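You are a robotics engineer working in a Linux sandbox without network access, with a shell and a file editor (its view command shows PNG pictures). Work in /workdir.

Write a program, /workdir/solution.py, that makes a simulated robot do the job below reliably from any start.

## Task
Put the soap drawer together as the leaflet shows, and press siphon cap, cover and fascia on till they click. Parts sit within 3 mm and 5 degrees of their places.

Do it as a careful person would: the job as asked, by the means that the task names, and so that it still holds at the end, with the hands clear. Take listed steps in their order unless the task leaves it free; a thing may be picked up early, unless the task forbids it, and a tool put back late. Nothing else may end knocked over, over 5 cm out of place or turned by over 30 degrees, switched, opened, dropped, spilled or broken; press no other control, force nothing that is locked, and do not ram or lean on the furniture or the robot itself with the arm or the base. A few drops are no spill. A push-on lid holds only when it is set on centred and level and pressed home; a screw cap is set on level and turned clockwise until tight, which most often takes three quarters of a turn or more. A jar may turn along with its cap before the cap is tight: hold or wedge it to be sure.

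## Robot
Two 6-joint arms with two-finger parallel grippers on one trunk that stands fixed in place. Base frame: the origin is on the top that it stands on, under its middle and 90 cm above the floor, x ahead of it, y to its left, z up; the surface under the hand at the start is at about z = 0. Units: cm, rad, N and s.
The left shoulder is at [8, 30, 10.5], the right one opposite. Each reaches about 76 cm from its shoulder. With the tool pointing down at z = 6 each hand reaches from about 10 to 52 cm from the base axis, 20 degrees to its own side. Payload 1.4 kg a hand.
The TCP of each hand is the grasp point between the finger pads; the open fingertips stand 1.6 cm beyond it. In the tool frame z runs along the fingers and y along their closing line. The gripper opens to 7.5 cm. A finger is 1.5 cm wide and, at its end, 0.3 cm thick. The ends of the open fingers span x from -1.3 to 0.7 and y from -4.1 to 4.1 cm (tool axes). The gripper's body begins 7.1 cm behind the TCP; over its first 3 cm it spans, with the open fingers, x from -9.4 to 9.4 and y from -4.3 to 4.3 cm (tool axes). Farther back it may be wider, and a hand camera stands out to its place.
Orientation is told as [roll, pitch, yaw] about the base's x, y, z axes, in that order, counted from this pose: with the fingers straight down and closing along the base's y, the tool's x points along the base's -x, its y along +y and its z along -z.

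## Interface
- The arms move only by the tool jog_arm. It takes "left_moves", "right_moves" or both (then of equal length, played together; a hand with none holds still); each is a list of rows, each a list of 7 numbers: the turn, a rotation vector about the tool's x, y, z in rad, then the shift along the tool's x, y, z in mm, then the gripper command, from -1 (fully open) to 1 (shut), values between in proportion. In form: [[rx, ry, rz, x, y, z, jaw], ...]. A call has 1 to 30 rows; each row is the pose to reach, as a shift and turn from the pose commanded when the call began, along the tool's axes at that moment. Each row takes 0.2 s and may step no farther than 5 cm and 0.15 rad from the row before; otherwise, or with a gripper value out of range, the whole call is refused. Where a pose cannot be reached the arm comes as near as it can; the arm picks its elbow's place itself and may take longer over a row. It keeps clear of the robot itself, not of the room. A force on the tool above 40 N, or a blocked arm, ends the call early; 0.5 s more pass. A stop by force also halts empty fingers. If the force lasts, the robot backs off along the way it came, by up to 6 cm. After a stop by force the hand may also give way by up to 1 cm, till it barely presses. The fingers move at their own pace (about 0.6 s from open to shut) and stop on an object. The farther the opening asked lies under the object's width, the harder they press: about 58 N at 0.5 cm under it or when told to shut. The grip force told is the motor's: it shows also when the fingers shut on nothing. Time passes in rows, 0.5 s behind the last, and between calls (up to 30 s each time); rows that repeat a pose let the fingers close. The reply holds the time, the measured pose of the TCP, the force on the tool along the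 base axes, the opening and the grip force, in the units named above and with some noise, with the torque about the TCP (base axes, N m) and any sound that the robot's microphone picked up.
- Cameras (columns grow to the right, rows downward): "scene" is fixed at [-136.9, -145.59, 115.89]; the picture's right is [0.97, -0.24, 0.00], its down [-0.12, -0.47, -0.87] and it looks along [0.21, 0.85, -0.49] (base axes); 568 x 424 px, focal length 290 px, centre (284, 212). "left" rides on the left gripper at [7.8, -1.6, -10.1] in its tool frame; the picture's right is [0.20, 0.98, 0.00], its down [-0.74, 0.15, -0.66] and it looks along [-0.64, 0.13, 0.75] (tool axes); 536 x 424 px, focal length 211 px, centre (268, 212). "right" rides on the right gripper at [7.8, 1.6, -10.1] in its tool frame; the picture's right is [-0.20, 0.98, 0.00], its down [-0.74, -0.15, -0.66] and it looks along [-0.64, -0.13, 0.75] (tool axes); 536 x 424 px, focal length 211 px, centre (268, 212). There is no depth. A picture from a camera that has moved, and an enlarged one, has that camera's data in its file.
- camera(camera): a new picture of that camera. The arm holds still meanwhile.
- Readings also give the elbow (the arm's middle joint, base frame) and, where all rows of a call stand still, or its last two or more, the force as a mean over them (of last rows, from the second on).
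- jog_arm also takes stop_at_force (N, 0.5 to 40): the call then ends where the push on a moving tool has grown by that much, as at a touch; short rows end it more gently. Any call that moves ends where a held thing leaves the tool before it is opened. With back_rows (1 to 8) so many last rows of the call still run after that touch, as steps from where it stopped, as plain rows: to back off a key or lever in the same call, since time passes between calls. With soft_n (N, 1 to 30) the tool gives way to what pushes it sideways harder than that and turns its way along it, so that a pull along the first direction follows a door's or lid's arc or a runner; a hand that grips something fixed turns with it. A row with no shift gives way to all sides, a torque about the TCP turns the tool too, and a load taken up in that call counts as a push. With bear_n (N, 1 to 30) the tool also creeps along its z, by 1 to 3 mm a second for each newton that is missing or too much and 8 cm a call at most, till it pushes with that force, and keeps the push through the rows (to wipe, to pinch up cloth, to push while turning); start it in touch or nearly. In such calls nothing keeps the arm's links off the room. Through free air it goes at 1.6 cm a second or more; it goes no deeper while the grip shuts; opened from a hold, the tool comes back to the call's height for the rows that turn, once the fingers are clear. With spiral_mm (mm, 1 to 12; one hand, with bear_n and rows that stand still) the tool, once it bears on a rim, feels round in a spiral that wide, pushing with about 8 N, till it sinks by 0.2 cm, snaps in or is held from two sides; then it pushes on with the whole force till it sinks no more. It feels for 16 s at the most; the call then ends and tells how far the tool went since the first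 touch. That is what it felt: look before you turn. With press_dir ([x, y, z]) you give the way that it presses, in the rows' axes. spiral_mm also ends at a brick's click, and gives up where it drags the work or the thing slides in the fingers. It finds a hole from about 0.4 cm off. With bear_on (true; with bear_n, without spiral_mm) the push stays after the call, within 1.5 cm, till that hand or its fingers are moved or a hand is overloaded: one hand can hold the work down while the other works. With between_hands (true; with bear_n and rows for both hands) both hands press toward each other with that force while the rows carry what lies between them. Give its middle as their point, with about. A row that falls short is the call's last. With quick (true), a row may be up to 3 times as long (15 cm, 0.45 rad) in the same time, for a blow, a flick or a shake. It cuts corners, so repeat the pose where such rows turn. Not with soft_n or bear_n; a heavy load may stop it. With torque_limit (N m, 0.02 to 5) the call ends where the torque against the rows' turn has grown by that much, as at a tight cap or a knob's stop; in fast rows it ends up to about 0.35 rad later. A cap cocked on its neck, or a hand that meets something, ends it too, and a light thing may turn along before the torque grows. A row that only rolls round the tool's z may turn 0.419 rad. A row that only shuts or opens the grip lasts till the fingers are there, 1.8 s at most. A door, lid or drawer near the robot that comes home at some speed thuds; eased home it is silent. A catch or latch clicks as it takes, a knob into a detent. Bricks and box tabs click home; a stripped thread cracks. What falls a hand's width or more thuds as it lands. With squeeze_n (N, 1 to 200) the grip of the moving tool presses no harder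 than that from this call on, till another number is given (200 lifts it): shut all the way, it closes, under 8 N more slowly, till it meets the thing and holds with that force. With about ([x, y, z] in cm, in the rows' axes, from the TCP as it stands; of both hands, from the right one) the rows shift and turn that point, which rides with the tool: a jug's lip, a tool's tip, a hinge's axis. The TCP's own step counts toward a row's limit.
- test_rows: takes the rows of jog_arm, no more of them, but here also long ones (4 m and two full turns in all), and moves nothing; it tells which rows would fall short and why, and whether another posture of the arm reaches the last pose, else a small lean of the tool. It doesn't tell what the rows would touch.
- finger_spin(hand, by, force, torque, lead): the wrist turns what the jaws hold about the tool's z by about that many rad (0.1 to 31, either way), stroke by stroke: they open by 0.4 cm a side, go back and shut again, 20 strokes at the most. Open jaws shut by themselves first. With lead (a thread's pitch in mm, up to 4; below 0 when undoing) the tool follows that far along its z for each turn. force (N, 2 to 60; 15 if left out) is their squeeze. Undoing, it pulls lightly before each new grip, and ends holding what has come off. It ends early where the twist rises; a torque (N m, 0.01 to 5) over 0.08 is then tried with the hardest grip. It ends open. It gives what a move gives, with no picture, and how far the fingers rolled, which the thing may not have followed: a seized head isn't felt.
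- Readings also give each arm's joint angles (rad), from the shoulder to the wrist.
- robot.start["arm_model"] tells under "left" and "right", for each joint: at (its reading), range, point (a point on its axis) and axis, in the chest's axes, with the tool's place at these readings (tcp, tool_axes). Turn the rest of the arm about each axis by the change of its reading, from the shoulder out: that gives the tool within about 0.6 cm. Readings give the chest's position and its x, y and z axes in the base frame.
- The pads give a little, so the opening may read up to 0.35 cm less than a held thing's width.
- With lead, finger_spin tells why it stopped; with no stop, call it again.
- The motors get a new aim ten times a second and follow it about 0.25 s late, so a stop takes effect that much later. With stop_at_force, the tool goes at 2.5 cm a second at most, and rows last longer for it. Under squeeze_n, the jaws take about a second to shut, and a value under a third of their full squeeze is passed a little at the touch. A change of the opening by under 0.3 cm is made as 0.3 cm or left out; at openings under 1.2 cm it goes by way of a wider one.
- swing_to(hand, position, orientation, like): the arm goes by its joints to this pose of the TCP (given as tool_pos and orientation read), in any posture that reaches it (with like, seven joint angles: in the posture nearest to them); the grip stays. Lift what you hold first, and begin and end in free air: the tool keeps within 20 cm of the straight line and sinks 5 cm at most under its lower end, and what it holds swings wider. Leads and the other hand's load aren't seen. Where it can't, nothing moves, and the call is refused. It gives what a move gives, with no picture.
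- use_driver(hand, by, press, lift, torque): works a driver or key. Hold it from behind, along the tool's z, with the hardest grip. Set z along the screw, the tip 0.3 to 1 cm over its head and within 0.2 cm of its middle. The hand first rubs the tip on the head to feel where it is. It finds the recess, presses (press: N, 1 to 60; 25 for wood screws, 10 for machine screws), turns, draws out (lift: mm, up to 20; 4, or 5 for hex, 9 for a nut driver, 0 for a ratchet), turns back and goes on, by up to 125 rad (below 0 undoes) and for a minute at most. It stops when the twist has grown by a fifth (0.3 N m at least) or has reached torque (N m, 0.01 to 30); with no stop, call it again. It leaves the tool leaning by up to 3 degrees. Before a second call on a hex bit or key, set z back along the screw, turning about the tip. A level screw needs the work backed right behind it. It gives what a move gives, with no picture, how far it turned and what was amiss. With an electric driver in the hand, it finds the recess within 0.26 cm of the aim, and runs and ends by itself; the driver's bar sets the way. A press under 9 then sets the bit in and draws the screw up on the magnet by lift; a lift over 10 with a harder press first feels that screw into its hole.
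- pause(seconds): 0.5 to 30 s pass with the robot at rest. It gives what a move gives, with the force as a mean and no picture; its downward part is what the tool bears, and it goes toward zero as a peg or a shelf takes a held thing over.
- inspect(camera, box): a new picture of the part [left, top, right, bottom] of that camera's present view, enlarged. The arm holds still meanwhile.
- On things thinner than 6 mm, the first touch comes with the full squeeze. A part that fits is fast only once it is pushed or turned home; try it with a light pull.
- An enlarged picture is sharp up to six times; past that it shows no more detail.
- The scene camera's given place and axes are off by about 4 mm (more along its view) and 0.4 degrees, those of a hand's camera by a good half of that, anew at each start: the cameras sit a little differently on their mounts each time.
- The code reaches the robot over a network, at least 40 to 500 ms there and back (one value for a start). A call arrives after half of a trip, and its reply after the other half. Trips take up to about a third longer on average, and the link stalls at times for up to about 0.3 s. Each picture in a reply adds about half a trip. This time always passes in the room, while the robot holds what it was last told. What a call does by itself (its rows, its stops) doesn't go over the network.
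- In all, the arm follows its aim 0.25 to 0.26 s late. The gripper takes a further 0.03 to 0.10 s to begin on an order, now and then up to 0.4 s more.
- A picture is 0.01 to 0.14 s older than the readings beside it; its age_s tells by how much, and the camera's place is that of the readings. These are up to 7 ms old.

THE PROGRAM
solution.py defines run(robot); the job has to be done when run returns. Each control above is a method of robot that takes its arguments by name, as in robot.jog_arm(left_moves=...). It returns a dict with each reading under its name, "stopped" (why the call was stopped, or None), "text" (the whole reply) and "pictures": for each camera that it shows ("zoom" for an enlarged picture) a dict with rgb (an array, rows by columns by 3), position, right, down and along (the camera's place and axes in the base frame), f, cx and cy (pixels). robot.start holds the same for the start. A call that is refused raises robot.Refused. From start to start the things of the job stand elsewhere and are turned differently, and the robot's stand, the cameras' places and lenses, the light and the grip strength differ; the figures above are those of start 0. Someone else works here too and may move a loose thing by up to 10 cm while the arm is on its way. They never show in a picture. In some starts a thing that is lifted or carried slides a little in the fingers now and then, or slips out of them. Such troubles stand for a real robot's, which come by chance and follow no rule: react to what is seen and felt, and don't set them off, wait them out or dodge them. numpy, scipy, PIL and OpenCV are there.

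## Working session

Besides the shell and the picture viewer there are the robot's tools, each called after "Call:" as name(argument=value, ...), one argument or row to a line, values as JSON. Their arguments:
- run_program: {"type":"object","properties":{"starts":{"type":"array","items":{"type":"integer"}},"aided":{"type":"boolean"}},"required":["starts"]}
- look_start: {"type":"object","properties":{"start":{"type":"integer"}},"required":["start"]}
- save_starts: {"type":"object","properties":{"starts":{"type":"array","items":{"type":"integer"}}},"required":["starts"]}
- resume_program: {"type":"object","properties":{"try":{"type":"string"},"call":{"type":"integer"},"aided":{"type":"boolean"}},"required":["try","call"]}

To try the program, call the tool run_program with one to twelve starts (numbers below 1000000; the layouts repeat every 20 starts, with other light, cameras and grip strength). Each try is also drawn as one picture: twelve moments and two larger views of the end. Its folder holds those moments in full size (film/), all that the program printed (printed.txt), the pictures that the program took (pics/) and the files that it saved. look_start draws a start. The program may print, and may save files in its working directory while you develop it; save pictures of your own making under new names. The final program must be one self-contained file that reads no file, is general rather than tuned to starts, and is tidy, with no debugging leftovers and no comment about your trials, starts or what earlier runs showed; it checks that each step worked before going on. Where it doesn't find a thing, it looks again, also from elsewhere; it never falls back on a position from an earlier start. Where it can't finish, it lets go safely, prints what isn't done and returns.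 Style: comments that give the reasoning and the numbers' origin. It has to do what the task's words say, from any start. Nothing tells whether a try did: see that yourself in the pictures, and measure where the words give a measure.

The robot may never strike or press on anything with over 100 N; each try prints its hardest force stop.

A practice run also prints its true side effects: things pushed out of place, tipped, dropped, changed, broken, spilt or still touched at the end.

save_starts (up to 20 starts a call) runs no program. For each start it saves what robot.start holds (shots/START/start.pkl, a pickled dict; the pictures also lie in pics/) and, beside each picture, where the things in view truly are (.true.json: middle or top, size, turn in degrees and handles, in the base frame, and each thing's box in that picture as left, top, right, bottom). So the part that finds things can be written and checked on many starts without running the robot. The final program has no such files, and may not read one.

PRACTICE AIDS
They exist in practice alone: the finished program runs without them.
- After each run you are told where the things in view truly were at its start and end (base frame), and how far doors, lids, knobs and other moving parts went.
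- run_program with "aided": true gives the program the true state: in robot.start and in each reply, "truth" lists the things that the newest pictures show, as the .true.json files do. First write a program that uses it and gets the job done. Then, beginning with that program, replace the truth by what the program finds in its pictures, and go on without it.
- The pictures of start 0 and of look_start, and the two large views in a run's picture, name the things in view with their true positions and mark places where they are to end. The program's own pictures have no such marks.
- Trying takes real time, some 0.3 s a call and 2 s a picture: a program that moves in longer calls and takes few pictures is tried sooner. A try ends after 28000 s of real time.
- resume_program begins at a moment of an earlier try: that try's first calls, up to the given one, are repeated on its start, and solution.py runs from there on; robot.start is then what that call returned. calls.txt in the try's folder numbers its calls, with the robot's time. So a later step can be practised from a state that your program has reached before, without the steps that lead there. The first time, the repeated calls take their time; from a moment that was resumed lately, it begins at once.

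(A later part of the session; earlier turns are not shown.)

Call:
run_program(
  starts=[3,5,6,8,9,13,14,16],
  aided=true,
)

```text
start 3: the program ran to its end; ended at 368 s after 305 calls; force stops 0; side effects: none; picture: runs/015_start3/film.png
truly, at the start (base frame, cm): soap drawer tub middle [28.5, 16.9, 4.1], turned -90.0 degrees; liquid gate middle [24.6, 36.9, 4.3], turned -90.0 degrees; bleach insert middle [30.8, -14.1, 4.2], turned -90.0 degrees; siphon cap middle [34.7, 34.0, 2.9], turned -90.0 degrees; softener cover middle [28.8, -21.6, 2.2], turned -90.0 degrees; drawer fascia middle [30.6, 48.4, 4.6], turned -90.0 degrees; steamer switch middle [50.0, -30.7, 5.6], turned to -0.0 degrees (shut 0.0, open 50.0); steamer lid middle [50.0, -36.7, 15.5], turned to -0.0 degrees (shut 0.0, open 95.0); garment steamer middle [47.2, -40.4, 11.8], turned -90.0 degrees; leaflet middle [54.0, -7.8, 13.7], turned -90.0 degrees; clothes brush middle [26.0, 66.0, 1.8], turned -176.0 degrees; starch trigger middle [40.4, 65.4, 18.1], turned to -0.0 degrees (shut 0.0, open 20.0); starch spray bottle middle [43.9, 66.0, 11.6], turned -170.0 degrees; lint roller middle [22.0, -40.0, 2.6], turned -85.0 degrees; green project board middle [28.7, 16.9, 1.1], turned -90.0 degrees; garment steamer cord middle [63.1, -43.5, 3.8]
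truly, at the end (base frame, cm): soap drawer tub middle [28.5, 17.0, 4.1], turned -90.0 degrees; liquid gate middle [33.7, 21.4, 5.6], turned -90.0 degrees; bleach insert middle [23.7, 11.8, 5.5], turned -90.0 degrees; softener cover middle [25.7, 16.2, 8.0], turned -90.0 degrees; drawer fascia middle [30.6, 48.4, 4.6], turned -90.0 degrees; lint roller middle [22.0, -40.0, 2.6], turned -85.0 degrees; green project board middle [28.7, 16.9, 1.1], turned -90.0 degrees; garment steamer middle [47.2, -40.4, 11.8], turned -90.0 degrees; steamer lid middle [50.0, -36.7, 15.5], turned to -0.0 degrees (shut 0.0, open 95.0); steamer switch middle [50.0, -30.7, 5.6], turned to -0.0 degrees (shut 0.0, open 50.0); iron middle [57.5, 35.0, 7.6], turned -90.0 degrees; leaflet middle [54.0, -7.8, 13.7], turned -90.0 degrees; starch trigger middle [40.4, 65.4, 18.1], turned to -0.0 degrees (shut 0.0, open 20.0); clothes brush middle [26.0, 66.0, 1.8], turned -176.0 degrees; kitchen scale middle [28.0, -66.0, 0.9], turned -90.0 degrees; starch spray bottle middle [43.9, 66.0, 11.6], turned -170.0 degrees
truly, parts that move: steamer switch turns from 0 (shut) to 50 (open) degrees: -0 at the start, -0 to -0 on the way, -0 at the end; steamer lid turns from 0 (shut) to 95 (open) degrees: -0 at the start, -0 to -0 on the way, -0 at the end; starch trigger turns from 0 (shut) to 20 (open) degrees: -0 at the start, -0 to -0 on the way, -0 at the end; iron heat dial turns from 0 (shut) to 270 (open) degrees: 0 at the start, 0 to 0 on the way, 0 at the end; steam button slides from 0 (shut) to 3 (open) mm: -0 at the start, -0 to -0 on the way, -0 at the end
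FAIL 288 Trouble('no grasp takes the drawer fascia to its place')
  now [30.6, 48.4, 4.6] y0 t0 tool [22.86 11.48 15.41]
FAIL 291 Trouble('no grasp takes the drawer fascia to its place')
  now [30.6, 48.4, 4.6] y0 t0 tool [22.92 11.51 18.27]
FAIL 294 Trouble('no grasp takes the drawer fascia to its place')
  now [30.6, 48.4, 4.6] y0 t0 tool [22.93 11.5  21.45]
FAIL 297 Trouble('no grasp takes the drawer fascia to its place')
  now [30.6, 48.4, 4.6] y0 t0 tool [22.75 11.58 24.52]
FAIL 300 Trouble('no grasp takes the drawer fascia to its place')
  now [30.6, 48.4, 4.6] y0 t0 tool [22.81 11.52 27.44]
cap 1 cover 1 gate 0 insert 0 | slid 0 blocked 0

start 5: the program ran to its end; ended at 619 s after 538 calls; force stops 0; side effects: none; picture: runs/015_start5/film.png
truly, at the start (base frame, cm): soap drawer tub middle [33.4, 17.1, 4.1], turned -90.0 degrees; liquid gate middle [29.7, 37.1, 4.3], turned -90.0 degrees; bleach insert middle [35.4, -14.0, 4.2], turned -90.0 degrees; siphon cap middle [39.7, 34.0, 2.9], turned -90.0 degrees; softener cover middle [33.4, -21.4, 2.2], turned -90.0 degrees; drawer fascia middle [35.7, 48.5, 4.6], turned -90.0 degrees; green project board middle [33.6, 17.1, 1.1], turned -90.0 degrees; steamer switch middle [55.0, -30.7, 5.6], turned to -0.0 degrees (shut 0.0, open 50.0); garment steamer middle [52.2, -40.4, 11.8], turned -90.0 degrees; steamer lid middle [55.0, -36.7, 15.5], turned to -0.0 degrees (shut 0.0, open 95.0); iron heat dial middle [62.5, 33.5, 7.9], turned to 0.0 degrees (shut 0.0, open 270.0); leaflet middle [59.0, -7.8, 13.7], turned -90.0 degrees; iron middle [62.5, 35.0, 7.6], turned -90.0 degrees; lint roller middle [27.0, -40.0, 2.6], turned -85.0 degrees; garment steamer cord middle [68.1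, -43.5, 3.8]; starch spray bottle middle [48.9, 66.0, 11.6], turned -170.0 degrees
truly, at the end (base frame, cm): soap drawer tub middle [33.7, 7.5, 4.1], turned -54.0 degrees; liquid gate middle [35.3, 14.0, 5.6], turned -53.0 degrees; bleach insert middle [32.7, 0.4, 5.5], turned -54.0 degrees; softener cover middle [31.8, 5.3, 8.0], turned -54.0 degrees; drawer fascia middle [25.6, 1.6, 5.9], turned -54.0 degrees; lint roller middle [27.0, -40.0, 2.6], turned -85.0 degrees; green project board middle [33.6, 17.1, 1.1], turned -90.0 degrees; garment steamer middle [52.2, -40.4, 11.8], turned -90.0 degrees; steamer lid middle [55.0, -36.7, 15.5], turned to -0.0 degrees (shut 0.0, open 95.0); steamer switch middle [55.0, -30.7, 5.6], turned to -0.0 degrees (shut 0.0, open 50.0); iron middle [62.5, 35.0, 7.6], turned -90.0 degrees; leaflet middle [59.0, -7.8, 13.7], turned -90.0 degrees; clothes brush middle [31.0, 66.0, 1.8], turned -176.0 degrees; kitchen scale middle [33.0, -66.0, 0.9], turned -90.0 degrees; starch trigger middle [45.4, 65.4, 18.1], turned to -0.0 degrees (shut 0.0, open 20.0); starch spray bottle middle [48.9, 66.0, 11.6], turned -170.0 degrees
truly, parts that move: steamer switch turns from 0 (shut) to 50 (open) degrees: -0 at the start, -0 to -0 on the way, -0 at the end; steamer lid turns from 0 (shut) to 95 (open) degrees: -0 at the start, -0 to -0 on the way, -0 at the end; iron heat dial turns from 0 (shut) to 270 (open) degrees: 0 at the start, 0 to 0 on the way, 0 at the end; steam button slides from 0 (shut) to 3 (open) mm: -0 at the start, -0 to -0 on the way, -0 at the end; starch trigger turns from 0 (shut) to 20 (open) degrees: -0 at the start, -0 to -0 on the way, -0 at the end
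cap 1 cover 1 gate 0 insert 0 fascia 1 | slid 2 blocked 5

start 6: the program ran to its end; ended at 365 s after 366 calls; force stops 0; side effects: none; picture: runs/015_start6/film.png
truly, at the start (base frame, cm): soap drawer tub middle [33.1, 16.5, 4.1], turned -91.0 degrees; liquid gate middle [29.8, 36.6, 4.3], turned -91.0 degrees; bleach insert middle [34.5, -14.5, 4.2], turned -91.0 degrees; siphon cap middle [39.7, 33.4, 2.9], turned -91.0 degrees; softener cover middle [32.3, -22.0, 2.2], turned -91.0 degrees; drawer fascia middle [36.0, 48.0, 4.6], turned -91.0 degrees; green project board middle [33.3, 16.5, 1.1], turned -91.0 degrees; steamer switch middle [55.0, -30.7, 5.6], turned to -0.0 degrees (shut 0.0, open 50.0); garment steamer middle [52.2, -40.4, 11.8], turned -90.0 degrees; steamer lid middle [55.0, -36.7, 15.5], turned to -0.0 degrees (shut 0.0, open 95.0); iron heat dial middle [62.5, 33.5, 7.9], turned to 0.0 degrees (shut 0.0, open 270.0); leaflet middle [59.0, -7.8, 13.7], turned -90.0 degrees; iron middle [62.5, 35.0, 7.6], turned -90.0 degrees; lint roller middle [27.0, -40.0, 2.6], turned -85.0 degrees; steam button middle [55.0, -45.2, 15.2], slid to -0.0 (shut 0.0, open 0.3); garment steamer cord middle [68.1, -43.5, 3.8]
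truly, at the end (base frame, cm): soap drawer tub middle [33.1, 16.5, 4.1], turned -91.0 degrees; liquid gate middle [38.5, 20.9, 5.6], turned -92.0 degrees; bleach insert middle [28.0, 11.6, 5.5], turned -92.0 degrees; softener cover middle [30.3, 15.9, 8.0], turned -92.0 degrees; drawer fascia middle [23.1, 16.8, 5.9], turned -92.0 degrees; lint roller middle [27.0, -40.0, 2.6], turned -85.0 degrees; green project board middle [33.3, 16.5, 1.1], turned -91.0 degrees; garment steamer middle [52.2, -40.4, 11.8], turned -90.0 degrees; steamer lid middle [55.0, -36.7, 15.5], turned to -0.0 degrees (shut 0.0, open 95.0); steamer switch middle [55.0, -30.7, 5.6], turned to -0.0 degrees (shut 0.0, open 50.0); leaflet middle [59.0, -7.8, 13.7], turned -90.0 degrees; iron middle [62.5, 35.0, 7.6], turned -90.0 degrees; clothes brush middle [31.0, 66.0, 1.8], turned -176.0 degrees; kitchen scale middle [33.0, -66.0, 0.9], turned -90.0 degrees; starch trigger middle [45.4, 65.4, 18.1], turned to -0.0 degrees (shut 0.0, open 20.0); starch spray bottle middle [48.9, 66.0, 11.6], turned -170.0 degrees
truly, parts that move: steamer switch turns from 0 (shut) to 50 (open) degrees: -0 at the start, -0 to -0 on the way, -0 at the end; steamer lid turns from 0 (shut) to 95 (open) degrees: -0 at the start, -0 to -0 on the way, -0 at the end; iron heat dial turns from 0 (shut) to 270 (open) degrees: 0 at the start, 0 to 0 on the way, 0 at the end; steam button slides from 0 (shut) to 3 (open) mm: -0 at the start, -0 to -0 on the way, -0 at the end; starch trigger turns from 0 (shut) to 20 (open) degrees: -0 at the start, -0 to -0 on the way, -0 at the end
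cap 1 cover 1 gate 0 insert 0 fascia 1 | slid 0 blocked 0

start 8: the program ran to its end; ended at 440 s after 364 calls; force stops 0; side effects: none; picture: runs/015_start8/film.png
truly, at the start (base frame, cm): soap drawer tub middle [33.3, 16.9, 4.1], turned -90.0 degrees; liquid gate middle [29.6, 36.9, 4.3], turned -90.0 degrees; bleach insert middle [35.2, -14.1, 4.2], turned -90.0 degrees; siphon cap middle [39.6, 33.8, 2.9], turned -90.0 degrees; softener cover middle [33.2, -21.6, 2.2], turned -90.0 degrees; drawer fascia middle [35.7, 48.3, 4.6], turned -90.0 degrees; green project board middle [33.5, 16.9, 1.1], turned -90.0 degrees; steamer switch middle [55.0, -30.7, 5.6], turned to -0.0 degrees (shut 0.0, open 50.0); garment steamer middle [52.2, -40.4, 11.8], turned -90.0 degrees; steamer lid middle [55.0, -36.7, 15.5], turned to -0.0 degrees (shut 0.0, open 95.0); iron heat dial middle [62.5, 33.5, 7.9], turned to 0.0 degrees (shut 0.0, open 270.0); leaflet middle [59.0, -7.8, 13.7], turned -90.0 degrees; iron middle [62.5, 35.0, 7.6], turned -90.0 degrees; lint roller middle [27.0, -40.0, 2.6], turned -85.0 degrees; steam button middle [55.0, -45.2, 15.2], slid to -0.0 (shut 0.0, open 0.3); garment steamer cord middle [68.1, -43.5, 3.8]
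truly, at the end (base frame, cm): soap drawer tub middle [33.3, 16.9, 4.1], turned -90.0 degrees; liquid gate middle [38.5, 21.3, 5.6], turned -90.0 degrees; bleach insert middle [28.4, 11.9, 5.5], turned -91.0 degrees; softener cover middle [30.5, 16.2, 8.0], turned -91.0 degrees; drawer fascia middle [23.3, 17.0, 5.9], turned -90.0 degrees; lint roller middle [27.0, -40.0, 2.6], turned -85.0 degrees; green project board middle [33.5, 16.9, 1.1], turned -90.0 degrees; garment steamer middle [52.2, -40.4, 11.8], turned -90.0 degrees; steamer lid middle [55.0, -36.7, 15.5], turned to -0.0 degrees (shut 0.0, open 95.0); steamer switch middle [55.0, -30.7, 5.6], turned to -0.0 degrees (shut 0.0, open 50.0); iron middle [62.5, 35.0, 7.6], turned -90.0 degrees; leaflet middle [59.0, -7.8, 13.7], turned -90.0 degrees; clothes brush middle [31.0, 66.0, 1.8], turned -176.0 degrees; kitchen scale middle [33.0, -66.0, 0.9], turned -90.0 degrees; starch trigger middle [45.4, 65.4, 18.1], turned to -0.0 degrees (shut 0.0, open 20.0); starch spray bottle middle [48.9, 66.0, 11.6], turned -170.0 degrees
truly, parts that move: steamer switch turns from 0 (shut) to 50 (open) degrees: -0 at the start, -0 to -0 on the way, -0 at the end; steamer lid turns from 0 (shut) to 95 (open) degrees: -0 at the start, -0 to -0 on the way, -0 at the end; iron heat dial turns from 0 (shut) to 270 (open) degrees: 0 at the start, 0 to 0 on the way, 0 at the end; steam button slides from 0 (shut) to 3 (open) mm: -0 at the start, -0 to -0 on the way, -0 at the end; starch trigger turns from 0 (shut) to 20 (open) degrees: -0 at the start, -0 to -0 on the way, -0 at the end
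cap 1 cover 1 gate 0 insert 0 fascia 1 | slid 0 blocked 0

start 9: the program ran to its end; ended at 380 s after 385 calls; force stops 0; side effects: sd fascia is still touched; picture: runs/015_start9/film.png
truly, at the start (base frame, cm): soap drawer tub middle [32.5, 17.0, 4.1], turned -89.0 degrees; liquid gate middle [28.4, 36.9, 4.3], turned -89.0 degrees; bleach insert middle [35.3, -13.9, 4.2], turned -89.0 degrees; siphon cap middle [38.4, 34.1, 2.9], turned -89.0 degrees; softener cover middle [33.4, -21.5, 2.2], turned -89.0 degrees; drawer fascia middle [34.2, 48.5, 4.6], turned -89.0 degrees; green project board middle [32.7, 17.0, 1.1], turned -89.0 degrees; steamer switch middle [55.0, -30.7, 5.6], turned to -0.0 degrees (shut 0.0, open 50.0); garment steamer middle [52.2, -40.4, 11.8], turned -90.0 degrees; steamer lid middle [55.0, -36.7, 15.5], turned to -0.0 degrees (shut 0.0, open 95.0); iron heat dial middle [62.5, 33.5, 7.9], turned to 0.0 degrees (shut 0.0, open 270.0); leaflet middle [59.0, -7.8, 13.7], turned -90.0 degrees; iron middle [62.5, 35.0, 7.6], turned -90.0 degrees; lint roller middle [27.0, -40.0, 2.6], turned -85.0 degrees; steam button middle [55.0, -45.2, 15.2], slid to -0.0 (shut 0.0, open 0.3); starch spray bottle middle [48.9, 66.0, 11.6], turned -170.0 degrees
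truly, at the end (base frame, cm): soap drawer tub middle [32.6, 17.0, 4.1], turned -89.0 degrees; liquid gate middle [37.6, 21.4, 5.6], turned -89.0 degrees; bleach insert middle [27.7, 11.8, 5.5], turned -89.0 degrees; softener cover middle [29.8, 16.2, 8.0], turned -89.0 degrees; drawer fascia middle [22.3, 18.2, 11.0], turned -89.0 degrees; green project board middle [32.7, 17.0, 1.1], turned -89.0 degrees; lint roller middle [27.0, -40.0, 2.6], turned -85.0 degrees; garment steamer middle [52.2, -40.4, 11.8], turned -90.0 degrees; steamer switch middle [55.0, -30.7, 5.6], turned to -0.0 degrees (shut 0.0, open 50.0); kitchen scale middle [33.0, -66.0, 0.9], turned -90.0 degrees; leaflet middle [59.0, -7.8, 13.7], turned -90.0 degrees
truly, parts that move: steamer switch turns from 0 (shut) to 50 (open) degrees: -0 at the start, -0 to -0 on the way, -0 at the end; steamer lid turns from 0 (shut) to 95 (open) degrees: -0 at the start, -0 to -0 on the way, -0 at the end; iron heat dial turns from 0 (shut) to 270 (open) degrees: 0 at the start, 0 to 0 on the way, 0 at the end; steam button slides from 0 (shut) to 3 (open) mm: -0 at the start, -0 to -0 on the way, -0 at the end; starch trigger turns from 0 (shut) to 20 (open) degrees: -0 at the start, -0 to -0 on the way, -0 at the end
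FAIL 125 Trouble('the softener cover is not where it was')
  now [37.1, -2.3, 2.2] y-30 t0 tool [32.48 -5.65  9.23]
FAIL 385 Trouble('the tub is not where it was')
still held

start 13: the program ran to its end; ended at 390 s after 342 calls; force stops 0; side effects: none; picture: runs/015_start13/film.png
truly, at the start (base frame, cm): soap drawer tub middle [28.6, 12.1, 4.1], turned -91.0 degrees; bleach insert middle [30.3, -19.0, 4.2], turned -91.0 degrees; siphon cap middle [35.0, 29.0, 2.9], turned -91.0 degrees; softener cover middle [28.2, -26.4, 2.2], turned -91.0 degrees; drawer fascia middle [31.2, 43.5, 4.6], turned -91.0 degrees; steamer switch middle [50.0, -35.7, 5.6], turned to -0.0 degrees (shut 0.0, open 50.0); steamer lid middle [50.0, -41.7, 15.5], turned to -0.0 degrees (shut 0.0, open 95.0); garment steamer middle [47.2, -45.4, 11.8], turned -90.0 degrees; iron heat dial middle [57.5, 28.5, 7.9], turned to 0.0 degrees (shut 0.0, open 270.0); iron middle [57.5, 30.0, 7.6], turned -90.0 degrees; leaflet middle [54.0, -12.8, 13.7], turned -90.0 degrees; green project board middle [28.8, 12.0, 1.1], turned -91.0 degrees; lint roller middle [22.0, -45.0, 2.6], turned -85.0 degrees; garment steamer cord middle [63.1, -48.5, 3.8]; starch spray bottle middle [43.9, 61.0, 11.6], turned -170.0 degrees; garment steamer plug middle [67.8, -50.0, 17.2], turned -90.0 degrees
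truly, at the end (base frame, cm): soap drawer tub middle [28.6, 12.1, 4.1], turned -91.0 degrees; liquid gate middle [33.9, 16.4, 5.6], turned -91.0 degrees; bleach insert middle [23.7, 7.1, 5.5], turned -91.0 degrees; softener cover middle [25.8, 11.4, 8.0], turned -91.0 degrees; drawer fascia middle [18.6, 12.2, 5.9], turned -91.0 degrees; lint roller middle [22.0, -45.0, 2.6], turned -85.0 degrees; green project board middle [28.8, 12.0, 1.1], turned -91.0 degrees; garment steamer middle [47.2, -45.4, 11.8], turned -90.0 degrees; steamer switch middle [50.0, -35.7, 5.6], turned to -0.0 degrees (shut 0.0, open 50.0); steamer lid middle [50.0, -41.7, 15.5], turned to -0.0 degrees (shut 0.0, open 95.0); leaflet middle [54.0, -12.8, 13.7], turned -90.0 degrees; clothes brush middle [26.0, 61.0, 1.8], turned -176.0 degrees; starch trigger middle [40.4, 60.4, 18.1], turned to -0.0 degrees (shut 0.0, open 20.0); iron middle [57.5, 30.0, 7.6], turned -90.0 degrees; starch spray bottle middle [43.9, 61.0, 11.6], turned -170.0 degrees; garment steamer cord middle [63.1, -48.5, 3.8]
truly, parts that move: steamer switch turns from 0 (shut) to 50 (open) degrees: -0 at the start, -0 to -0 on the way, -0 at the end; steamer lid turns from 0 (shut) to 95 (open) degrees: -0 at the start, -0 to -0 on the way, -0 at the end; iron heat dial turns from 0 (shut) to 270 (open) degrees: 0 at the start, 0 to 0 on the way, 0 at the end; stain remover trigger turns from 0 (shut) to 20 (open) degrees: -0 at the start, -0 to -0 on the way, -0 at the end; steam button slides from 0 (shut) to 3 (open) mm: -0 at the start, -0 to -0 on the way, -0 at the end; starch trigger turns from 0 (shut) to 20 (open) degrees: -0 at the start, -0 to -0 on the way, -0 at the end
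cap 1 cover 1 gate 0 insert 0 fascia 1 | slid 1 blocked 0

start 14: the program ran to its end; ended at 393 s after 384 calls; force stops 0; side effects: none; picture: runs/015_start14/film.png
truly, at the start (base frame, cm): soap drawer tub middle [30.9, 16.3, 4.1], turned -90.0 degrees; liquid gate middle [27.2, 36.3, 4.3], turned -90.0 degrees; bleach insert middle [32.9, -14.7, 4.2], turned -90.0 degrees; siphon cap middle [37.2, 33.2, 2.9], turned -90.0 degrees; softener cover middle [30.9, -22.2, 2.2], turned -90.0 degrees; drawer fascia middle [33.3, 47.8, 4.6], turned -90.0 degrees; green project board middle [31.1, 16.3, 1.1], turned -90.0 degrees; steamer switch middle [55.0, -30.7, 5.6], turned to -0.0 degrees (shut 0.0, open 50.0); garment steamer middle [52.2, -40.4, 11.8], turned -90.0 degrees; steamer lid middle [55.0, -36.7, 15.5], turned to -0.0 degrees (shut 0.0, open 95.0); iron heat dial middle [62.5, 33.5, 7.9], turned to 0.0 degrees (shut 0.0, open 270.0); leaflet middle [58.6, -8.3, 13.7], turned -91.0 degrees; iron middle [62.5, 35.0, 7.6], turned -90.0 degrees; lint roller middle [27.0, -40.0, 2.6], turned -85.0 degrees; steam button middle [55.0, -45.2, 15.2], slid to -0.0 (shut 0.0, open 0.3); starch spray bottle middle [48.9, 66.0, 11.6], turned -170.0 degrees
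truly, at the end (base frame, cm): soap drawer tub middle [30.9, 16.3, 4.1], turned -90.0 degrees; liquid gate middle [36.1, 20.7, 5.6], turned -90.0 degrees; bleach insert middle [26.0, 11.2, 5.5], turned -90.0 degrees; softener cover middle [28.1, 15.6, 8.0], turned -90.0 degrees; drawer fascia middle [20.9, 16.3, 5.9], turned -90.0 degrees; lint roller middle [27.0, -40.0, 2.6], turned -85.0 degrees; green project board middle [31.1, 16.3, 1.1], turned -90.0 degrees; garment steamer middle [52.2, -40.4, 11.8], turned -90.0 degrees; steamer switch middle [55.0, -30.7, 5.6], turned to -0.0 degrees (shut 0.0, open 50.0); clothes brush middle [31.0, 66.0, 1.8], turned -176.0 degrees; iron middle [62.5, 35.0, 7.6], turned -90.0 degrees; leaflet middle [58.6, -8.3, 13.7], turned -91.0 degrees; kitchen scale middle [33.0, -66.0, 0.9], turned -90.0 degrees; starch trigger middle [45.4, 65.4, 18.1], turned to -0.0 degrees (shut 0.0, open 20.0); starch spray bottle middle [48.9, 66.0, 11.6], turned -170.0 degrees
truly, parts that move: steamer switch turns from 0 (shut) to 50 (open) degrees: -0 at the start, -0 to -0 on the way, -0 at the end; steamer lid turns from 0 (shut) to 95 (open) degrees: -0 at the start, -0 to -0 on the way, -0 at the end; iron heat dial turns from 0 (shut) to 270 (open) degrees: 0 at the start, 0 to 0 on the way, 0 at the end; steam button slides from 0 (shut) to 3 (open) mm: -0 at the start, -0 to -0 on the way, -0 at the end; starch trigger turns from 0 (shut) to 20 (open) degrees: -0 at the start, -0 to -0 on the way, -0 at the end
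cap 1 cover 1 gate 0 insert 0 fascia 1 | slid 0 blocked 0

start 16: the program ran to its end; ended at 382 s after 340 calls; force stops 0; side effects: none; picture: runs/015_start16/film.png
truly, at the start (base frame, cm): soap drawer tub middle [33.0, 11.8, 4.1], turned -91.0 degrees; liquid gate middle [29.7, 31.9, 4.3], turned -91.0 degrees; bleach insert middle [34.4, -19.3, 4.2], turned -91.0 degrees; siphon cap middle [39.6, 28.6, 2.9], turned -91.0 degrees; softener cover middle [32.2, -26.7, 2.2], turned -91.0 degrees; drawer fascia middle [35.9, 43.2, 4.6], turned -91.0 degrees; steamer switch middle [55.0, -35.7, 5.6], turned to -0.0 degrees (shut 0.0, open 50.0); garment steamer middle [52.2, -45.4, 11.8], turned -90.0 degrees; steamer lid middle [55.0, -41.7, 15.5], turned to -0.0 degrees (shut 0.0, open 95.0); green project board middle [33.2, 11.8, 1.1], turned -91.0 degrees; iron heat dial middle [62.5, 28.5, 7.9], turned to 0.0 degrees (shut 0.0, open 270.0); iron middle [62.5, 30.0, 7.6], turned -90.0 degrees; lint roller middle [27.0, -45.0, 2.6], turned -85.0 degrees; leaflet middle [59.0, -12.8, 13.7], turned -90.0 degrees; steam button middle [55.0, -50.2, 15.2], slid to -0.0 (shut 0.0, open 0.3); starch spray bottle middle [48.9, 61.0, 11.6], turned -170.0 degrees
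truly, at the end (base frame, cm): soap drawer tub middle [33.0, 11.8, 4.1], turned -91.0 degrees; liquid gate middle [38.3, 16.1, 5.6], turned -92.0 degrees; bleach insert middle [27.9, 6.8, 5.5], turned -91.0 degrees; softener cover middle [30.2, 11.1, 8.0], turned -91.0 degrees; drawer fascia middle [22.9, 12.0, 5.9], turned -91.0 degrees; lint roller middle [27.0, -45.0, 2.6], turned -85.0 degrees; green project board middle [33.2, 11.8, 1.1], turned -91.0 degrees; garment steamer middle [52.2, -45.4, 11.8], turned -90.0 degrees; steamer switch middle [55.0, -35.7, 5.6], turned to -0.0 degrees (shut 0.0, open 50.0); steamer lid middle [55.0, -41.7, 15.5], turned to -0.0 degrees (shut 0.0, open 95.0); clothes brush middle [31.0, 61.0, 1.8], turned -176.0 degrees; leaflet middle [59.0, -12.8, 13.7], turned -90.0 degrees; starch trigger middle [45.4, 60.4, 18.1], turned to -0.0 degrees (shut 0.0, open 20.0); iron heat dial middle [62.5, 28.5, 7.9], turned to 0.0 degrees (shut 0.0, open 270.0); starch spray bottle middle [48.9, 61.0, 11.6], turned -170.0 degrees; iron middle [62.5, 30.0, 7.6], turned -90.0 degrees
truly, parts that move: steamer switch turns from 0 (shut) to 50 (open) degrees: -0 at the start, -0 to -0 on the way, -0 at the end; steamer lid turns from 0 (shut) to 95 (open) degrees: -0 at the start, -0 to -0 on the way, -0 at the end; iron heat dial turns from 0 (shut) to 270 (open) degrees: 0 at the start, 0 to 0 on the way, 0 at the end; steam button slides from 0 (shut) to 3 (open) mm: -0 at the start, -0 to -0 on the way, -0 at the end; starch trigger turns from 0 (shut) to 20 (open) degrees: -0 at the start, -0 to -0 on the way, -0 at the end
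cap 1 cover 1 gate 0 insert 0 fascia 1 | slid 1 blocked 0
```

```bash
cd /workdir && ls && wc -l src/*.py tools/*.py && cat build.sh && cat src/a_head.py src/b_shape.py src/c_parts.py
```

```text
__pycache__
build.sh
pics
runs
shots
solution.py
src
start0
tools
view
    59 src/a_head.py
   124 src/b_shape.py
    54 src/c_parts.py
   190 src/d_vision.py
   190 src/e_hand.py
   164 src/f_job.py
   212 src/g_job.py
    31 tools/base.py
    50 tools/cal2.py
    52 tools/dev_tail.py
    25 tools/exp1.py
    30 tools/exp2.py
    23 tools/exp_head.py
    12 tools/fingcal.py
    17 tools/fingcal2.py
    97 tools/geo.py
    21 tools/kin1.py
    44 tools/kin2.py
    14 tools/kin3.py
    18 tools/leaf.py
    14 tools/mont.py
    38 tools/partcal.py
    47 tools/partcal2.py
    58 tools/partcal3.py
    53 tools/partcal4.py
    13 tools/show.py
    21 tools/tri.py
    32 tools/tubcal.py
    22 tools/tubcal2.py
    55 tools/tubfind.py
    54 tools/v.py
  1834 total
#!/bin/bash
# usage: build.sh [experiment.py] ; final: build.sh final
cd /workdir
if [ "$1" = final ]; then cat src/[a-z]_*.py > solution.py
else cat src/[a-z]_*.py $1 tools/dev_tail.py > solution.py; fi
python3 -m py_compile solution.py
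"""Assemble the soap drawer: siphon cap, cover, gate, bleach insert, fascia (the leaflet's order).

The arms' readings are degrees off, and the fits leave about a millimetre of play, so nothing is
placed by dead reckoning. The outlines of known shapes are fitted to the hand cameras' pictures;
the held part and the tub are seen in the same picture, and the hand is steered by their offset.
Units: cm, rad, N. A pose is a 4 x 4 matrix.
"""
import functools
import itertools

import cv2
import numpy as np
from scipy.optimize import least_squares
from scipy.spatial import ConvexHull
from scipy.spatial.transform import Rotation

# ---------------------------------------------------------------------------------- poses

DOWN = np.diag([-1.0, 1.0, -1.0])  # the tool's axes at orientation [0, 0, 0]


def pose(shift=(0, 0, 0), turn=(0, 0, 0)):
    """Pose from a shift and a rotation vector or matrix."""
    out = np.eye(4)
    turn = np.asarray(turn, float)
    out[:3, :3] = turn if turn.ndim == 2 else cv2.Rodrigues(turn)[0]
    out[:3, 3] = shift
    return out


def inv(a):
    return pose(-a[:3, :3].T @ a[:3, 3], a[:3, :3].T)


def apply(a, points):
    return np.asarray(points, float) @ a[:3, :3].T + a[:3, 3]


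def turn_of(a):
    return Rotation.from_matrix(a[:3, :3]).as_rotvec()


def twist(a):
    """Shift and rotation vector of a pose, as six numbers."""
    return np.r_[a[:3, 3], turn_of(a)]


def yaw_of(a):
    return np.arctan2(a[1, 0] - a[0, 1], a[0, 0] + a[1, 1])


def raised(a, height):
    return pose((0, 0, height)) @ a


def unit(v):
    return v / (np.linalg.norm(v, axis=-1, keepdims=True) + 1e-12)


# ---------------------------------------------------------------------------------- shapes

def box(x0, x1, y0, y1, z0, z1, r=0.0):
    """A convex piece is its corners and the radius by which they are padded (rounded edges)."""
    return np.array(list(itertools.product((x0 + r, x1 - r), (y0 + r, y1 - r), (z0 + r, z1 - r)))), r


def drum(x, y, profile):
    """An upright round piece from (radius, height) pairs."""
    a = np.arange(32) * np.pi / 16
    return np.concatenate([np.c_[x + r * np.cos(a), y + r * np.sin(a), 0 * a + z] for r, z in profile]), 0.0


def ring(x, y, corner, z, r):
    """Corners of a level rectangle, 2x by 2y with rounded corners, for a piece that is padded by r."""
    a = np.linspace(0, np.pi / 2, 5)
    arc = np.c_[x - corner + (corner - r) * np.cos(a), y - corner + (corner - r) * np.sin(a)]
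    return np.array([(*(p * s), z) for s in itertools.product((1, -1), repeat=2) for p in arc])


class Shape:
    """A union of convex pieces."""

    def __init__(self, pieces):
        self.pieces = pieces
        planes = [np.unique(ConvexHull(v).equations.round(6), axis=0) - (0, 0, 0, r) for v, r in pieces]
        self.first = np.cumsum([0] + [len(p) for p in planes[:-1]])
        self.planes = np.concatenate(planes)
        self.low = np.min([v.min(0) - r for v, r in pieces], axis=0)
        self.high = np.max([v.max(0) + r for v, r in pieces], axis=0)
        self.middle = (self.low + self.high) / 2
        self.corners = np.array(list(itertools.product(*zip(self.low, self.high))))

    def gap(self, points):
        """The least distance of the points (own frame) from the shape, erring low; below 0 inside."""
        return np.maximum.reduceat(points @ self.planes[:, :3].T + self.planes[:, 3], self.first, axis=1).min()

    def skin(self):
        """Points along the pieces' edges and diagonals, about 0.7 cm apart."""
        edges = np.concatenate([v[ConvexHull(v).simplices[:, [0, 1, 1, 2, 2, 0]].reshape(-1, 2)] for v, _ in self.pieces])
        points = np.concatenate([np.linspace(a, b, int(np.linalg.norm(b - a) / 0.7) + 2) for a, b in edges])
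        return points[np.unique((points / 0.35).round(), axis=0, return_index=True)[1]]

    def entry(self, seen, rays, grow=0.0):
        """How far each ray of a camera goes till it enters each piece; seen: pose in that camera."""
        normals = self.planes[:, :3] @ seen[:3, :3].T
        slope = rays @ normals.T + 1e-12
        far = (normals @ seen[:3, 3] - self.planes[:, 3] + grow) / slope
        enter = np.maximum.reduceat(np.where(slope < 0, far, -np.inf), self.first, axis=1)
        leave = np.minimum.reduceat(np.where(slope > 0, far, np.inf), self.first, axis=1)
        return np.where((enter < leave) & (leave > 0), enter, np.inf)

    def creases(self):
        """For each piece, its sharp edges: both ends, and the normals of the two faces."""
        out = []
        for v, _ in self.pieces:
            hull = ConvexHull(v)
            normals = hull.equations[:, :3]
            out.append(np.array([(*v[np.delete(hull.simplices[i], k)], normals[i], normals[j])
                                 for (i, k), j in np.ndenumerate(hull.neighbors)
                                 if i < j and normals[i] @ normals[j] < 0.5]).reshape(-1, 4, 3))
        return out

    def outline(self, seen, picture, others=(), inner=False, creased=False):
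        """Visible edge points (camera frame), their outward normals in the picture, and which are creases.

        others: (shape, pose in the camera) of what may hide it. inner: also edges that stand before
        other pieces of the same shape. creased: also edges between two faces that are both in view.
        """
        edges = []  # ends, normal of the plane through the camera, piece, whether a crease
        for k, (corners, r) in enumerate(self.pieces):
            v = apply(seen, corners)
            if v[:, 2].min() < 0.5:
                continue
            a = v[cv2.convexHull((v[:, :2] / v[:, 2:]).astype(np.float32), returnPoints=False)[:, 0]]
            b = np.roll(a, -1, axis=0)
            side = unit(np.cross(a, b))
            side *= -np.sign(side @ v.mean(0))[:, None]
            edges.append(np.c_[a + r * side, b + r * side, side, np.tile((k, 0), (len(a), 1))])
            if creased:
                ends, faces = apply(seen, self.creases[k][:, :2]), self.creases[k][:, 2:] @ seen[:3, :3].T
                a, b = (ends + r * unit(faces.sum(1, keepdims=True))).transpose(1, 0, 2)
                shown = (np.einsum("ijk,ik->ij", faces, unit(a)) < -0.02).all(1)
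                edges.append(np.c_[a, b, unit(np.cross(a, b)), np.tile((k, 1), (len(a), 1))][shown])
        edges = np.concatenate(edges) if edges else np.zeros((0, 11))
        # One point every 4 pixels or so.
        marks = np.r_[0, np.cumsum(np.linalg.norm(np.cross(unit(edges[:, :3]), unit(edges[:, 3:6])), axis=1))] * picture.f / 4
        along = np.arange(0.5, marks[-1])
        index = np.searchsorted(marks, along) - 1
        edges = edges[index]
        points = edges[:, :3] + ((along - marks[index]) / np.diff(marks)[index])[:, None] * (edges[:, 3:6] - edges[:, :3])
        keep = picture.holds(points, 5)
        points, outward, owner, crease = points[keep], edges[keep, 6:9], edges[keep, 9].astype(int), edges[keep, 10] > 0
        far = np.linalg.norm(points, axis=1)
        # A ray just beside a real edge runs on freely; at a seam it meets the next piece at once.
        own = self.entry(seen, unit(points + 0.08 * outward * ~crease[:, None]))
        own[np.arange(len(owner)), owner] = np.inf
        keep = own.min(1, initial=np.inf) > np.where(crease | inner, far + 0.4, 1e6)
        for shape, at in others:
            keep &= shape.entry(at, unit(points), 0.1).min(1, initial=np.inf) > far - 0.15
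        return points[keep], unit(outward[keep, :2]), crease[keep]

    def mask(self, seen, picture):
        out = np.zeros(picture.rgb.shape[:2], np.uint8)
        for corners, _ in self.pieces:
            v = apply(seen, corners)
            if v[:, 2].min() > 0.5:
                hull = cv2.convexHull(np.clip(picture.project(v) * 4, -3e4, 3e4).astype(np.int32))
                cv2.fillConvexPoly(out, hull, 1, shift=2)
        return out > 0


@functools.lru_cache
def fingers(opening, whole=True):
    """The gripper in its tool frame, as measured from its outline; whole=False: the tips only."""
    cuts = [(1.6, -0.42, 0.7, 0.28), (-1.05, -2.66, 0.69, 0.75), (-6.2, -5.5, 1.1, 2.5)]  # z, x from, x to, thickness
    pieces = [(np.array([(x, side * (opening / 2 + y), z) for z, x0, x1, thick in cuts[k:k + 2]
                         for x in (x0, x1) for y in (0, thick)]), 0.0)
              for side in (1, -1) for k in range(1 + whole)]
    return Shape(pieces + [box(-6.0, 1.5, -7.0, 7.0, -9.0, -5.9)] * whole)


# ---------------------------------------------------------------------------------- the kit
# Sizes were measured by fitting these shapes to enlarged pictures from several sides. Each thing's
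# frame lies under its middle, on what it stands on; x runs from the drawer's front to its back.

BOARD = 0.9  # height of the project board's top
RIM = 6.4  # the tub's rim and its floor, over the board
FLOOR = 1.3


class Thing:
    """place: its frame in the tub's when it is home; edges: the heights over that at which it meets a guide.

    grip: where the middle of the fingertips' end belongs; width: what the fingers hold there.
    button: where a part that clicks is pressed. slab: it is mostly seen edge on, where a shaded face
    may hide its true outline, so the edges between its faces count too.
    """

    def __init__(self, name, colour, pieces, place=(0, 0, 0), edges=(), grip=(0, 0, 0), width=0.0, button=None, slab=False):
        self.name, self.colour, self.shape, self.slab = name, colour, Shape(pieces), slab
        self.place, self.edges, self.grip, self.width, self.button = pose(place), edges, np.array(grip), width, button
        self.alone = [(self, np.eye(4))]


def peg(x, y, top):
    return drum(x, y, [(0.41, FLOOR), (0.41, top - 0.15), (0.26, top)])


TUB = Thing("tub", "white", [
    box(-11.2, 11.14, -7.5, 7.5, 0.9, FLOOR, 0.12),  # floor and front ledge
    *(box(-8.81, 11.14, y - 0.15, y + 0.15, 0.9, RIM, 0.12) for y in (-7.35, -2.85, 1.45, 7.35)),
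    *(box(x - 0.15, x + 0.15, -7.5, 7.5, 0.9, RIM, 0.12) for x in (-8.66, 10.99)),
    box(2.87, 3.17, -2.85, 1.45, 0.9, RIM, 0.12),  # back wall of the softener cell
    peg(0.5, -0.7, 4.8), peg(-10.04, 5.0, 4.9), peg(-10.04, -5.0, 4.9)])  # siphon tube, fascia pins
CAP = Thing("siphon cap", "blue", [drum(0, 0, [(0.8, 0), (0.85, 0.05), (0.85, 3.73), (0.74, 3.9)])],
            place=(0.5, -0.7, 1.5), edges=[3.3], grip=(0, 0, 2.7), width=1.7, button=(0, 0, 3.9))
COVER = Thing("softener cover", "blue", [
    box(-6, -5, -2.3, 2.3, 0.6, 0.9), box(-0.6, 6, -2.3, 2.3, 0.6, 0.9),  # the plate around its window
    box(-6, 6, 1.3, 2.3, 0.6, 0.9), box(-6, 6, -2.3, -1.3, 0.6, 0.9),
    box(-5.6, 5.6, 1.5, 1.9, 0, 0.7), box(-5.6, 5.6, -1.9, -1.5, 0, 0.7),  # rails
    box(3.15, 3.65, -1.4, 1.4, 0.7, 2.6, 0.15)],  # tab
    place=(-2.82, -0.7, RIM - 0.6), edges=[0.6], grip=(3.4, 0, 1.2), width=0.5, button=(0.6, 0, 0.9))
GATE = Thing("liquid gate", "mint", [
    (np.r_[box(-0.25, 0.25, -2.7, 2.7, 0.15, 4.8)[0], box(-0.16, 0.16, -2.61, 2.61, 0, 1)[0]], 0.0),
    box(-0.25, 0.25, -1.28, 1.28, 4.6, 6.75, 0.15)],
    place=(5.12, 4.4, FLOOR), edges=[5.1], grip=(0, 0, 5.3), width=0.5, slab=True)
INSERT = Thing("bleach insert", "yellow", [
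    (np.r_[ring(3.41, 1.91, 0.38, 0.125, 0.125), ring(3.5, 2.0, 0.38, 4.25, 0.125)], 0.125),
    box(-0.2, 0.2, -1.37, 1.37, 4.2, 6.55, 0.1)],
    place=(-4.9, -5.1, FLOOR), edges=[5.1], grip=(0, 0, 5.1), width=0.4)
FASCIA = Thing("drawer fascia", "black", [box(-1.1, 1.1, -8.5, 8.5, 0, 7.4, 0.12)],
               place=(-10.04, 0, FLOOR), edges=[5.1, 3.6], grip=(0, 0, 5.0), width=2.2, button=(0, 0, 7.4), slab=True)
PARTS = (CAP, COVER, GATE, INSERT, FASCIA)
```

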